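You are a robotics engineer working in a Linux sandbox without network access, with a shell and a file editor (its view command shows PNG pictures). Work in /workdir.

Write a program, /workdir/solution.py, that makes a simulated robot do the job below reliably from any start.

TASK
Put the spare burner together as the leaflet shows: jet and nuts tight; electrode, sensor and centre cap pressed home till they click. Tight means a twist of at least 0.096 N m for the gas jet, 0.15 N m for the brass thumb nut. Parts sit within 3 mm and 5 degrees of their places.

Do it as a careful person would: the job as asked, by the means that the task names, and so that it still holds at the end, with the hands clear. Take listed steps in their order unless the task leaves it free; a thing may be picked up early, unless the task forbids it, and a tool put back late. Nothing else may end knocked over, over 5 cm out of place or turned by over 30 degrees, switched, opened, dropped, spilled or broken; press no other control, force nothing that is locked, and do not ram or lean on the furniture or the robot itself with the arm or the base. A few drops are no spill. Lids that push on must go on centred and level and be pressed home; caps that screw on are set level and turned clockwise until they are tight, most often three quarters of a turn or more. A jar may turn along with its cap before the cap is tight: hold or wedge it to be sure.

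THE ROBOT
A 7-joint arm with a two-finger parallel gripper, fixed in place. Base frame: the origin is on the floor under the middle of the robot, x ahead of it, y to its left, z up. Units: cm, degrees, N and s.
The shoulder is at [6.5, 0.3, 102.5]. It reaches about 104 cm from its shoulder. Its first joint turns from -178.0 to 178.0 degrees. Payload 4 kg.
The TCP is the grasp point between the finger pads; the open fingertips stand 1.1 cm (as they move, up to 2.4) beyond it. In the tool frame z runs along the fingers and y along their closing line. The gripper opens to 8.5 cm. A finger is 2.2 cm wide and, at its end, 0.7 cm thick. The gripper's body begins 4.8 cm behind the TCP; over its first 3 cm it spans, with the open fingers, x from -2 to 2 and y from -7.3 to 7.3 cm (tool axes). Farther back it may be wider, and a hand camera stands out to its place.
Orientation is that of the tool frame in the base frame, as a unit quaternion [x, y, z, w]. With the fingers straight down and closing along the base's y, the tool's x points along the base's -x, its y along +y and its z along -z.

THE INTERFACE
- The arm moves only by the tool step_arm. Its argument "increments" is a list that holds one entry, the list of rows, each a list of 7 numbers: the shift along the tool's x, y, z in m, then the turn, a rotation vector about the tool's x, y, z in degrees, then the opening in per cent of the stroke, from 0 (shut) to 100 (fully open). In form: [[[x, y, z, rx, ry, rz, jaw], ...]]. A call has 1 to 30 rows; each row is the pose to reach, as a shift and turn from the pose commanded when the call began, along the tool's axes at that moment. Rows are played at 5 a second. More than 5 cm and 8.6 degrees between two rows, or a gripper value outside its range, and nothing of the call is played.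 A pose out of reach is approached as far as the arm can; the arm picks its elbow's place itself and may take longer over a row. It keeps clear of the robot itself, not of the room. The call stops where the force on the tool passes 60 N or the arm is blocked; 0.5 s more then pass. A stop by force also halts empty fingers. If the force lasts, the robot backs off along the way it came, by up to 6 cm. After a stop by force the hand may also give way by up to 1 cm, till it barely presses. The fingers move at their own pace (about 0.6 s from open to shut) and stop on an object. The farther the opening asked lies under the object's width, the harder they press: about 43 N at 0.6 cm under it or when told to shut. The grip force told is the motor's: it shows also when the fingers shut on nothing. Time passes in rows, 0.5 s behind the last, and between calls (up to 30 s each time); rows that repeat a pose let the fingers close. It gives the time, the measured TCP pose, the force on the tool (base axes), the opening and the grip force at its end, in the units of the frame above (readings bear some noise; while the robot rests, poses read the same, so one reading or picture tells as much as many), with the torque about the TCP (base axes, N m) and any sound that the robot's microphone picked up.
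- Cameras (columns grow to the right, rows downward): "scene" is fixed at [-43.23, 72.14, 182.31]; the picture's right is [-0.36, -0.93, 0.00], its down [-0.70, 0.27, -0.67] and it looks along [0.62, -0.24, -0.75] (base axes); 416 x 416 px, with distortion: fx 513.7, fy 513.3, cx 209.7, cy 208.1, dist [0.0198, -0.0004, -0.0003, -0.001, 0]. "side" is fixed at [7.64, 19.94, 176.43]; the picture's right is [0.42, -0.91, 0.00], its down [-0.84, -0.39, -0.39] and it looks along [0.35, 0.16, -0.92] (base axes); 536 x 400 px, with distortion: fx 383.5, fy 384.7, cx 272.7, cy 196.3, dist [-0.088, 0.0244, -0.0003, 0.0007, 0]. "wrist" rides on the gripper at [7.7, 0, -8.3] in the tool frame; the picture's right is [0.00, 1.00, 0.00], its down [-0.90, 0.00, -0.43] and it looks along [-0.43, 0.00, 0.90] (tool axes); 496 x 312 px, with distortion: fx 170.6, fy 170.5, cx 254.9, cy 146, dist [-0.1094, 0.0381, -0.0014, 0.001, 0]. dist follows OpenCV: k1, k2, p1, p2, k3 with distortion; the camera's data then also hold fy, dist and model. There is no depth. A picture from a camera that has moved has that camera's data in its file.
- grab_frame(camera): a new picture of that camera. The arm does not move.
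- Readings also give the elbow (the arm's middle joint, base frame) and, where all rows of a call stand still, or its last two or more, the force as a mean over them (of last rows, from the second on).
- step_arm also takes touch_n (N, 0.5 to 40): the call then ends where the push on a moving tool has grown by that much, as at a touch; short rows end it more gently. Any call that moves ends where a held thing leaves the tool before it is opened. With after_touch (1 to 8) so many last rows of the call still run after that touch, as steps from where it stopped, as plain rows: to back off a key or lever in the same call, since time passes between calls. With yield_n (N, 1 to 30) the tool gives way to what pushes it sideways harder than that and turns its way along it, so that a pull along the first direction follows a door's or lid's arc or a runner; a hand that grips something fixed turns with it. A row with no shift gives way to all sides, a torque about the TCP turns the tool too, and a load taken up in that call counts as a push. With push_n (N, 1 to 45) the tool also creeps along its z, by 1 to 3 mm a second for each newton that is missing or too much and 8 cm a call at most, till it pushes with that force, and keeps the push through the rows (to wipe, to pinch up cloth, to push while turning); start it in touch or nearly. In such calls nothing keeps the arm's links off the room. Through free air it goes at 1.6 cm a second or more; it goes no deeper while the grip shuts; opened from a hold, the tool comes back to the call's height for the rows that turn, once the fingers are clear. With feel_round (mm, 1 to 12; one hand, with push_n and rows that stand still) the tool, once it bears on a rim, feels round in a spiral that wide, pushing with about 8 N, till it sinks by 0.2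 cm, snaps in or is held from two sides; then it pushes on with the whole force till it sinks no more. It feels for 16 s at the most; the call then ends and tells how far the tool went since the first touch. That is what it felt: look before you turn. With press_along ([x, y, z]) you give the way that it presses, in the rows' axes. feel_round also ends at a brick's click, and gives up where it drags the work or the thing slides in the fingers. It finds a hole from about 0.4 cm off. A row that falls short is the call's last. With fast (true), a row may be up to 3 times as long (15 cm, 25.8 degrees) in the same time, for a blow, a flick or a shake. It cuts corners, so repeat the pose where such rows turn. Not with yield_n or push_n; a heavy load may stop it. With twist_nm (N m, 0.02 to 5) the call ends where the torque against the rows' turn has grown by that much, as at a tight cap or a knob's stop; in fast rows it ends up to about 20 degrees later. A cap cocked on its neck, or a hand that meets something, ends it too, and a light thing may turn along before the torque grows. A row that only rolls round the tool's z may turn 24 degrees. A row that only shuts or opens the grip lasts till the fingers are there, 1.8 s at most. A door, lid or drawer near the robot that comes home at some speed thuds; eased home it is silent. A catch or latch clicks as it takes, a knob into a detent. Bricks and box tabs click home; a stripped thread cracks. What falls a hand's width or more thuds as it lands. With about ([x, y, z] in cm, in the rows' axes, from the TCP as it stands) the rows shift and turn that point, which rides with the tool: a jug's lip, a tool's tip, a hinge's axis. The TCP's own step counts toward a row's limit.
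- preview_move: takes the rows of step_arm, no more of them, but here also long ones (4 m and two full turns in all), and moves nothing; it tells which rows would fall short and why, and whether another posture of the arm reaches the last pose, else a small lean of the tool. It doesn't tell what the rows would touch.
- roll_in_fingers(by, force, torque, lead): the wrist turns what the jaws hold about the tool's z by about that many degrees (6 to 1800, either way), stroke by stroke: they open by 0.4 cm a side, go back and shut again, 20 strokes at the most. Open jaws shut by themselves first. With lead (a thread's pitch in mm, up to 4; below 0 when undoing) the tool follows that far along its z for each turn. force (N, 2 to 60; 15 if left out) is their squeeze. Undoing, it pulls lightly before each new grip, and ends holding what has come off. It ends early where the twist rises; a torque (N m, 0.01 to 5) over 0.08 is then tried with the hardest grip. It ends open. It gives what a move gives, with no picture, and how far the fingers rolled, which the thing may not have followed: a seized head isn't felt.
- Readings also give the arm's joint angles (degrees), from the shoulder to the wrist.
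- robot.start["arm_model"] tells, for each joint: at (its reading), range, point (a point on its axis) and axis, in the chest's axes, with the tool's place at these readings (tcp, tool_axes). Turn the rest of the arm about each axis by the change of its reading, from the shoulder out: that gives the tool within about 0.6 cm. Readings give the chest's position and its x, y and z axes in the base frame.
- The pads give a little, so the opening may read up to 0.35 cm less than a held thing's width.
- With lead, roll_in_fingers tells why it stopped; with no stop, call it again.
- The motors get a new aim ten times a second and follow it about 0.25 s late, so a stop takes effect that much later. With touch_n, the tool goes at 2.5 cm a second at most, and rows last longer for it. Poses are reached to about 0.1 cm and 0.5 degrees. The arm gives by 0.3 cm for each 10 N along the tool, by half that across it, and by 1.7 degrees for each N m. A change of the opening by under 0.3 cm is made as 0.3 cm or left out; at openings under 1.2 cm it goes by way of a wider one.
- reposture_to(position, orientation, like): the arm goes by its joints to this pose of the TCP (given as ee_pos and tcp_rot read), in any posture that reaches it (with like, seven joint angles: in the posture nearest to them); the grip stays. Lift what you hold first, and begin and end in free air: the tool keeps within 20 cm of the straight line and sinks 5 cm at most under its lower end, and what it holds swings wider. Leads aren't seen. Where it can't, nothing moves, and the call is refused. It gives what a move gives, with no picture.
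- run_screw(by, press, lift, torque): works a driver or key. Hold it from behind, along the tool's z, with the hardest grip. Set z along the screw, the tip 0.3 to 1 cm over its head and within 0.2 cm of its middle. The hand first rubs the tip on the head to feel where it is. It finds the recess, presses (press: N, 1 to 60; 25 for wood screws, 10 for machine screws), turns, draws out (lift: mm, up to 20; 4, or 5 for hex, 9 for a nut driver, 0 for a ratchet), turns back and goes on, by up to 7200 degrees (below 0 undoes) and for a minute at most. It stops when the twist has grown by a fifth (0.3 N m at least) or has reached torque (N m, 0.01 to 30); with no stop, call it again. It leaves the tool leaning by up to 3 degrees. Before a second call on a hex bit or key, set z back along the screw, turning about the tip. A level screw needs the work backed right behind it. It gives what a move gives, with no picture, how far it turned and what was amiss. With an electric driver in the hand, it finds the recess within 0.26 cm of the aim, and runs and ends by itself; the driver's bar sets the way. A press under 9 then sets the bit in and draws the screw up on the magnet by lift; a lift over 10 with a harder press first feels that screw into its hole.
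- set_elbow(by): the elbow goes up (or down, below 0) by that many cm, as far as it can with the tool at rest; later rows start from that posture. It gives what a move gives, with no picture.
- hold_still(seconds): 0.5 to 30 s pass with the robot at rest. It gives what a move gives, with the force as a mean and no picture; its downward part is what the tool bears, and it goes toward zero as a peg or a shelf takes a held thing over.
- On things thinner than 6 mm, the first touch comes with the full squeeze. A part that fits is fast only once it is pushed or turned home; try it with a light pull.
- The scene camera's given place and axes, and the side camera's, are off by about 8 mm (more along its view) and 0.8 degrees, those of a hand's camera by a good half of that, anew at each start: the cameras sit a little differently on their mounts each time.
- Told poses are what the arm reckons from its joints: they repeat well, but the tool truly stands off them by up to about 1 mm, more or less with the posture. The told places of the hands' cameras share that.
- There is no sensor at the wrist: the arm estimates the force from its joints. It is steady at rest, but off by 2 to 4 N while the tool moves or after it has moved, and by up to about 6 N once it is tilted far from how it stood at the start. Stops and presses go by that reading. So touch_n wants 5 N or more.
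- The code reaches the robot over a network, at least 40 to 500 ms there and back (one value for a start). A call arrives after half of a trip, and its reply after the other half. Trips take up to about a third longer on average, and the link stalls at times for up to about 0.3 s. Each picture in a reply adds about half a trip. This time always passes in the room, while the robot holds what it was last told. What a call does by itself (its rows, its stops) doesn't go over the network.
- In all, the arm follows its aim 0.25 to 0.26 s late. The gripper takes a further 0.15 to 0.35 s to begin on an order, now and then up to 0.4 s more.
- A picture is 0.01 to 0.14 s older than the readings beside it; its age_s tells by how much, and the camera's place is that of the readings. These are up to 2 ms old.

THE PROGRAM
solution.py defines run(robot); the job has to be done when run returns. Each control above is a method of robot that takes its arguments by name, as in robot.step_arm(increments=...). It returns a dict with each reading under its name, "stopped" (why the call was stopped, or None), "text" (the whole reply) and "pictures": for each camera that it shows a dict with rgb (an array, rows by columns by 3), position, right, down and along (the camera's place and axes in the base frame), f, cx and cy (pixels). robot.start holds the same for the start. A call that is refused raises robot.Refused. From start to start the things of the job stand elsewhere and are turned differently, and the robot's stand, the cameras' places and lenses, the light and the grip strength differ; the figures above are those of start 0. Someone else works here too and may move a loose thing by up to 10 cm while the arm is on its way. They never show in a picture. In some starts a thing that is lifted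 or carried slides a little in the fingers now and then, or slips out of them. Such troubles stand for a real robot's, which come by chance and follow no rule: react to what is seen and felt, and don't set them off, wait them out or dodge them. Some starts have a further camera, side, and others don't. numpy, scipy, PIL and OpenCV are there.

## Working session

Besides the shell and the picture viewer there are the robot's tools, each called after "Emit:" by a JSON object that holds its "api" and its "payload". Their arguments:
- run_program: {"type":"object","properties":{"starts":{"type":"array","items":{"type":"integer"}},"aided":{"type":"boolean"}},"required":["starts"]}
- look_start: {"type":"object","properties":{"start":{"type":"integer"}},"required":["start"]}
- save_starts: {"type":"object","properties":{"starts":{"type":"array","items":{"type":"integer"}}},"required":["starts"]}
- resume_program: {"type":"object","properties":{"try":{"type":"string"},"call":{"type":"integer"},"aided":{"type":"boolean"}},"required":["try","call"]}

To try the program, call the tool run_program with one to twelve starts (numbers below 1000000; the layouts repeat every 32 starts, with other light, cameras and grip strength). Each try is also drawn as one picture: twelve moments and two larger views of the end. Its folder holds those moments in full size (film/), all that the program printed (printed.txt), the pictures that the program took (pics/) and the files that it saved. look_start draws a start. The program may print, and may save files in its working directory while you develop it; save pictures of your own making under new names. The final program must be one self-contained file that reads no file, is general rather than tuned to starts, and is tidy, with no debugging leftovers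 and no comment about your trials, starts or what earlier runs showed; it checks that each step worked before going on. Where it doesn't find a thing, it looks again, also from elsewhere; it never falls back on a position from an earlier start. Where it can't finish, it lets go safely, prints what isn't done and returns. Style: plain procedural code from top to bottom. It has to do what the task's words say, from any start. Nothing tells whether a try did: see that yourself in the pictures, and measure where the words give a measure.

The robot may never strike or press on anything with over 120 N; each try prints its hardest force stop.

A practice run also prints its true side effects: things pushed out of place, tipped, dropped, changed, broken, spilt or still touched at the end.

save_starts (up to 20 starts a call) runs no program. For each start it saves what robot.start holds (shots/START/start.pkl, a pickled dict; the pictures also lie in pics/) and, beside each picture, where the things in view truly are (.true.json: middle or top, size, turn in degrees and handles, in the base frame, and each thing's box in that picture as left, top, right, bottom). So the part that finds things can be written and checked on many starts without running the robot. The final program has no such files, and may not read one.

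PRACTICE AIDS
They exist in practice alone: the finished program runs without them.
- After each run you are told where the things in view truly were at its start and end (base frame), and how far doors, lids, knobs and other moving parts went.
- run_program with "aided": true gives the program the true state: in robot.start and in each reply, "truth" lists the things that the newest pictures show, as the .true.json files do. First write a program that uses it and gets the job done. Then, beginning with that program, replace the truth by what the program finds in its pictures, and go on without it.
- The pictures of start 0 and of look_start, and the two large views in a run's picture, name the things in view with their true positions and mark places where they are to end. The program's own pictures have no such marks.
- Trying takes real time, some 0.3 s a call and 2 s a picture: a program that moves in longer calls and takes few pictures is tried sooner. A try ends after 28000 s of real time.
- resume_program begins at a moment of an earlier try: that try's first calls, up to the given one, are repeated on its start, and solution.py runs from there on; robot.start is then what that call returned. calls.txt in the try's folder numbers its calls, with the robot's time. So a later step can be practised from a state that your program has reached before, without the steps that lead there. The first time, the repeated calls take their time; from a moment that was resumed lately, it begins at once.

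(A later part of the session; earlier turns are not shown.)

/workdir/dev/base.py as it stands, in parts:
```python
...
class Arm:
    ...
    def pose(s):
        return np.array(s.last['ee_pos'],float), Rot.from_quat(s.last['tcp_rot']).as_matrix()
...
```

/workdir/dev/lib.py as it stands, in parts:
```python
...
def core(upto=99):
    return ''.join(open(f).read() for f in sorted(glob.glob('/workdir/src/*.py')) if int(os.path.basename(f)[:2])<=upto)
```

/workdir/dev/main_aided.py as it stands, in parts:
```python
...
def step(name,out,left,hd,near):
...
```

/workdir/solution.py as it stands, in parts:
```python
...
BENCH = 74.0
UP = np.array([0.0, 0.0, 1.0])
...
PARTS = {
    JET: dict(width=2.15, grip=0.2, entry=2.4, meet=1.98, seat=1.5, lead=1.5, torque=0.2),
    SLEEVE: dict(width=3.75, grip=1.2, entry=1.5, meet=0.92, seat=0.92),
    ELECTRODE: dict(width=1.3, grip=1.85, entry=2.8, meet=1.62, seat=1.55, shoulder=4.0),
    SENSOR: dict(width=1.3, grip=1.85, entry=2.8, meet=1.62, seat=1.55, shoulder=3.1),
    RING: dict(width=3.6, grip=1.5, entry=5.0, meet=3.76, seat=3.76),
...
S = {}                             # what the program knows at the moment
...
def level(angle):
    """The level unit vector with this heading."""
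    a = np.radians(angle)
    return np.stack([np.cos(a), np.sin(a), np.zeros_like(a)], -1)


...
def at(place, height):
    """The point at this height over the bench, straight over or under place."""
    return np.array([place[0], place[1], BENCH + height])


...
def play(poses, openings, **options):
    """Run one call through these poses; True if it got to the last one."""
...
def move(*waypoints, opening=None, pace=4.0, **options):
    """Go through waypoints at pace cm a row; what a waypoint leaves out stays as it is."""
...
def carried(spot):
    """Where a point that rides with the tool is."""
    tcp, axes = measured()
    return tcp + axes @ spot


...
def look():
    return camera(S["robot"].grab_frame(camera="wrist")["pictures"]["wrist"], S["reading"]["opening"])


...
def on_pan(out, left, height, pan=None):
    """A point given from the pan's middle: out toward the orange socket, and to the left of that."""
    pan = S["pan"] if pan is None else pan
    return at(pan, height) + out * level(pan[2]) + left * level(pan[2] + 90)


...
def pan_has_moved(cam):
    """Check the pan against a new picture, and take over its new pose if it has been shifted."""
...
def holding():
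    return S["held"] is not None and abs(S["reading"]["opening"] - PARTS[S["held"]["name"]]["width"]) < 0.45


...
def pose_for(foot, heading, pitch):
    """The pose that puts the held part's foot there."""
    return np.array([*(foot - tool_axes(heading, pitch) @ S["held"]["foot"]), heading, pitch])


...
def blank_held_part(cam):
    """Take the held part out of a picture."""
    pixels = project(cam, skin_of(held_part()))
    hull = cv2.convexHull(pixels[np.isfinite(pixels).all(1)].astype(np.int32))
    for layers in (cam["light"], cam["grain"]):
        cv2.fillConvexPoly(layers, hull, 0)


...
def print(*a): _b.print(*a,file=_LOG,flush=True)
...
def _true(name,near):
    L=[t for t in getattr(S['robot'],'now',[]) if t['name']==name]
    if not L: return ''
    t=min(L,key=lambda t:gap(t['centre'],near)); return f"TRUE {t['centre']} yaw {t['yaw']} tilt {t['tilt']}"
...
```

```bash
cd /workdir && cut -c1-330 runs/019_start17/log.txt
```

```text
  #1  t=768.8 p=[49.65, 48.3, 83.54] h=75.3 F=[-0.9, -0.9, -1.7] o=4.8 g=29.0 q3,7=-3,26 
  #2  t=776.6 p=[49.65, 48.16, 82.68] h=75.4 F=[-0.4, 0.1, -1.0] o=4.75 g=28.0 q3,7=-3,26 ['the tool went since the first touch: [-0.05, -0.06, -0.06]', 'stopped in row 2: it sank and bears again, or is held from two sides; the commanded pose is now the measured one']
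   RESULT (0, 0) from [-0.05  0.01  7.11] to [-0.02 -0.08  6.25] TRUE [49.7, 48.3, 81.0] yaw -62.0 tilt 1 TRUE [49.7, 48.4, 76.5] yaw -45.0 tilt 0
  #3 pic[0] 
          TRUE [49.7, 48.3, 81.0] yaw -62.0 tilt 1 TRUE [49.7, 48.4, 76.5] yaw -45.0 tilt 0 TRUE [49.7, 48.3, 79.3] yaw -45.0 tilt 0
  #4  t=778.0 p=[49.66, 48.13, 83.98] h=75.4 F=[0.2, -0.3, -4.0] o=4.75 g=27.6 q3,7=-3,26 
  #5  t=778.8 p=[49.79, 48.21, 83.53] h=75.4 F=[-0.3, -1.3, -1.8] o=4.75 g=27.5 q3,7=-3,26 
  #6  t=786.2 p=[49.64, 48.19, 82.64] h=75.3 F=[1.2, 0.8, -0.6] o=4.75 g=27.2 q3,7=-4,26 ['the tool went since the first touch: [-0.15, -0.16, -0.31]', 'stopped in row 2: it sank and bears again, or is held from two sides; the commanded pose is now the measured one']
   RESULT (0.15, 0) from [ 0.09 -0.07  7.1 ] to [-0.04 -0.05  6.21] TRUE [49.7, 48.3, 81.0] yaw -64.0 tilt 1 TRUE [49.7, 48.4, 76.5] yaw -45.0 tilt 0
  #7 pic[1] 
          TRUE [49.7, 48.3, 81.0] yaw -64.0 tilt 1 TRUE [49.7, 48.4, 76.5] yaw -45.0 tilt 0 TRUE [49.7, 48.3, 79.3] yaw -45.0 tilt 0
  #8  t=787.5 p=[49.65, 48.17, 83.99] h=75.3 F=[0.3, -0.1, -2.5] o=4.75 g=27.5 q3,7=-4,26 
  #9  t=788.3 p=[49.63, 48.46, 83.51] h=75.3 F=[0.7, -0.8, -2.1] o=4.75 g=27.3 q3,7=-4,26 
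  #10  t=794.6 p=[49.71, 48.36, 82.47] h=75.0 F=[-0.1, -1.7, -2.4] o=4.75 g=27.1 q3,7=-4,26 ['the tool went since the first touch: [0.01, 0.02, -0.17]', 'heard: snap', 'stopped in row 2: it sank and bears again, or is held from two sides; the commanded pose is now the measured one']
   RESULT (0, 0.15) from [-0.05  0.18  7.08] to [-0.01  0.06  6.04] TRUE [49.7, 48.3, 80.9] yaw -66.0 tilt 0 TRUE [49.7, 48.4, 76.5] yaw -45.0 tilt 0
  #11 pic[2] 
          TRUE [49.7, 48.3, 80.9] yaw -66.0 tilt 0 TRUE [49.7, 48.4, 76.5] yaw -45.0 tilt 0 TRUE [49.7, 48.3, 79.3] yaw -45.0 tilt 0
real 63.75288677215576 cpu 1.777644647
```

```bash
cd /workdir && cat > dev/m_feel2.py <<'E'

_fip=feel_into_place
def feel_into_place(step,pose):
    part=PARTS[step[0]]; spot=S['held']['foot']; sn=S['snaps']; over=S['pose'].copy()
    for k,size in enumerate((0.1,0.2,0.2,0.3,0.4)):
        off=size*level(pose[3]+k*135.)
        move(pose_for(on_pan(*step[1:], part['entry']+0.25)+off,*pose[3:]),pace=0.7)
        before=carried(spot)
        along=(-UP@S['aim'][1]).tolist()
        play([S['pose']]*2,[S['opening']]*2,push_n=7,feel_round=4,press_along=along)
        rep=S['reading']; after=carried(spot)
        cam=look()
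        print('   RESULT',step[0],size,k*135%360,'pitch',round(pose[4]),'to',after-on_pan(*step[1:],part['meet']),rep['text'].split('stopped in row')[-1][:60].replace('\n',' '),_true(step[0],S['pose']),_true('burner pan',S['pose']))
        if S['snaps']>sn: return True
        move([*at(S['pose'],S['pose'][2]-BENCH+part['entry']-(after[2]-BENCH)+0.5)],pace=0.4)
        if not holding(): return False
    move(over,pace=1)
    cam=look(); blank_held_part(cam); pan_has_moved(cam)
    return _fip(step,pose)
E
cat > dev/build.py <<'E'
import sys; sys.path.insert(0,'/workdir/dev'); from lib import *
a=sys.argv[1:]
s=core(89 if any('main' in x for x in a) else 99)
for f in a: s+=open('/workdir/dev/'+f+'.py').read()
open('/workdir/solution.py','w').write(s); compile(s,'s','exec')
E
python3 dev/build.py m_feel2 wrap
```

```text
(no output)
```

Emit:
{"api": "run_program", "payload": {"starts": [17,27,23], "aided": true}}

```text
start 17: the program ran to its end; ended at 3096 s after 1870 calls; force stops 0; side effects: none; picture: runs/020_start17/film.png
truly, at the start (base frame, cm): air sleeve middle [63.4, 28.4, 75.4], turned 11.0 degrees; burner ring middle [31.1, 59.6, 75.5], turned 50.0 degrees; spark guard middle [61.0, 22.4, 77.1], turned 87.0 degrees; gas jet middle [30.3, 39.4, 74.9], turned 172.0 degrees; centre cap middle [54.0, 20.5, 74.7], turned -119.0 degrees; spark electrode middle [67.2, 40.0, 77.0], turned -12.0 degrees; flame sensor middle [72.7, 38.8, 77.1], turned -12.0 degrees; brass thumb nut middle [24.8, 44.8, 75.1], turned -47.0 degrees; brass thumb nut middle [46.3, 29.0, 75.1], turned 44.0 degrees; burner pan middle [49.7, 48.4, 76.5], turned -45.0 degrees; probe holder middle [69.9, 39.4, 75.0], turned -12.0 degrees
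truly, at the end (base frame, cm): air sleeve middle [48.9, 48.0, 76.3], turned 0.0 degrees; burner ring middle [48.9, 48.0, 79.3], turned -46.0 degrees; spark guard middle [61.0, 22.4, 77.1], turned 87.0 degrees; gas jet middle [48.9, 48.0, 76.4], turned 165.0 degrees; centre cap middle [54.0, 20.5, 74.7], turned -119.0 degrees; spark electrode middle [43.2, 42.6, 78.0], turned 22.0 degrees; flame sensor middle [54.5, 53.5, 78.1], turned -3.0 degrees; brass thumb nut middle [43.2, 53.9, 79.7], turned -71.0 degrees; brass thumb nut middle [42.6, 53.6, 81.9], turned -180.0 degrees; burner pan middle [48.9, 48.0, 76.5], turned -46.0 degrees; burner leaflet middle [53.9, 78.0, 87.3], turned -45.0 degrees; probe holder middle [69.9, 39.4, 75.0], turned -12.0 degrees

start 27: the program ran to its end; ended at 1757 s after 796 calls; force stops 0; side effects: none; picture: runs/020_start27/film.png
truly, at the start (base frame, cm): air sleeve middle [46.9, 30.6, 75.4], turned 132.0 degrees; burner ring middle [21.6, 68.7, 75.5], turned 43.0 degrees; spark guard middle [63.1, 54.5, 77.1], turned -91.0 degrees; gas jet middle [14.9, 46.1, 74.9], turned 147.0 degrees; centre cap middle [36.6, 29.6, 74.7], turned -116.0 degrees; spark electrode middle [54.7, 49.3, 77.0], turned -70.0 degrees; flame sensor middle [56.5, 44.0, 77.1], turned -70.0 degrees; brass thumb nut middle [30.3, 32.9, 75.1], turned 170.0 degrees; brass thumb nut middle [0.3, 59.7, 75.1], turned 37.0 degrees; burner pan middle [34.7, 53.4, 76.5], turned -45.0 degrees; probe holder middle [55.6, 46.6, 75.0], turned -70.0 degrees
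truly, at the end (base frame, cm): air sleeve middle [34.1, 53.0, 76.3], turned 123.0 degrees; burner ring middle [34.1, 53.0, 79.3], turned -42.0 degrees; spark guard middle [63.1, 54.5, 77.1], turned -91.0 degrees; gas jet middle [34.1, 53.0, 76.4], turned -92.0 degrees; centre cap middle [34.1, 53.0, 80.9], turned 6.0 degrees; spark electrode middle [28.9, 47.2, 78.0], turned 5.0 degrees; flame sensor middle [39.4, 58.7, 78.1], turned -32.0 degrees; brass thumb nut middle [28.1, 58.5, 79.2], turned 173.0 degrees; brass thumb nut middle [40.2, 47.5, 79.2], turned 12.0 degrees; probe holder middle [55.6, 46.6, 75.0], turned -71.0 degrees; burner pan middle [34.1, 53.0, 76.5], turned -42.0 degrees; burner leaflet middle [39.6, 80.5, 87.3], turned -50.0 degrees

start 23: the program ran to its end; ended at 2118 s after 905 calls; force stops 0; side effects: none; picture: runs/020_start23/film.png
truly, at the start (base frame, cm): air sleeve middle [65.9, -18.2, 75.4], turned -6.0 degrees; burner ring middle [49.7, 27.5, 75.5], turned 1.0 degrees; spark guard middle [38.9, -21.2, 77.1], turned -19.0 degrees; gas jet middle [32.4, -6.8, 74.9], turned 138.0 degrees; centre cap middle [31.4, -14.9, 74.7], turned 124.0 degrees; spark electrode middle [56.7, -10.6, 77.0], turned -90.0 degrees; flame sensor middle [56.7, -16.2, 77.1], turned -90.0 degrees; brass thumb nut middle [36.5, 36.7, 75.1], turned 96.0 degrees; brass thumb nut middle [30.4, 23.3, 75.1], turned 37.0 degrees; burner pan middle [48.2, 6.1, 76.5], turned -90.0 degrees; burner leaflet middle [71.9, 23.1, 87.3], turned -96.0 degrees; lamp board middle [40.2, 53.6, 74.8], turned -90.0 degrees; pink filter middle [54.7, 53.6, 74.6], turned -90.0 degrees
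truly, at the end (base frame, cm): air sleeve middle [47.9, 6.2, 76.3], turned 91.0 degrees; burner ring middle [47.9, 6.1, 79.3], turned -89.0 degrees; spark guard middle [38.9, -21.2, 77.1], turned -19.0 degrees; gas jet middle [47.9, 6.2, 76.4], turned 125.0 degrees; centre cap middle [31.4, -14.9, 74.7], turned 124.0 degrees; spark electrode middle [40.1, 6.1, 78.0], turned -47.0 degrees; flame sensor middle [55.7, 6.3, 78.1], turned -84.0 degrees; brass thumb nut middle [48.0, -2.0, 79.2], turned 29.0 degrees; brass thumb nut middle [47.8, 14.4, 79.2], turned 35.0 degrees; burner pan middle [47.9, 6.2, 76.5], turned -89.0 degrees; probe holder middle [56.6, -13.4, 75.0], turned -90.0 degrees; burner leaflet middle [71.9, 23.1, 87.3], turned -96.0 degrees
```

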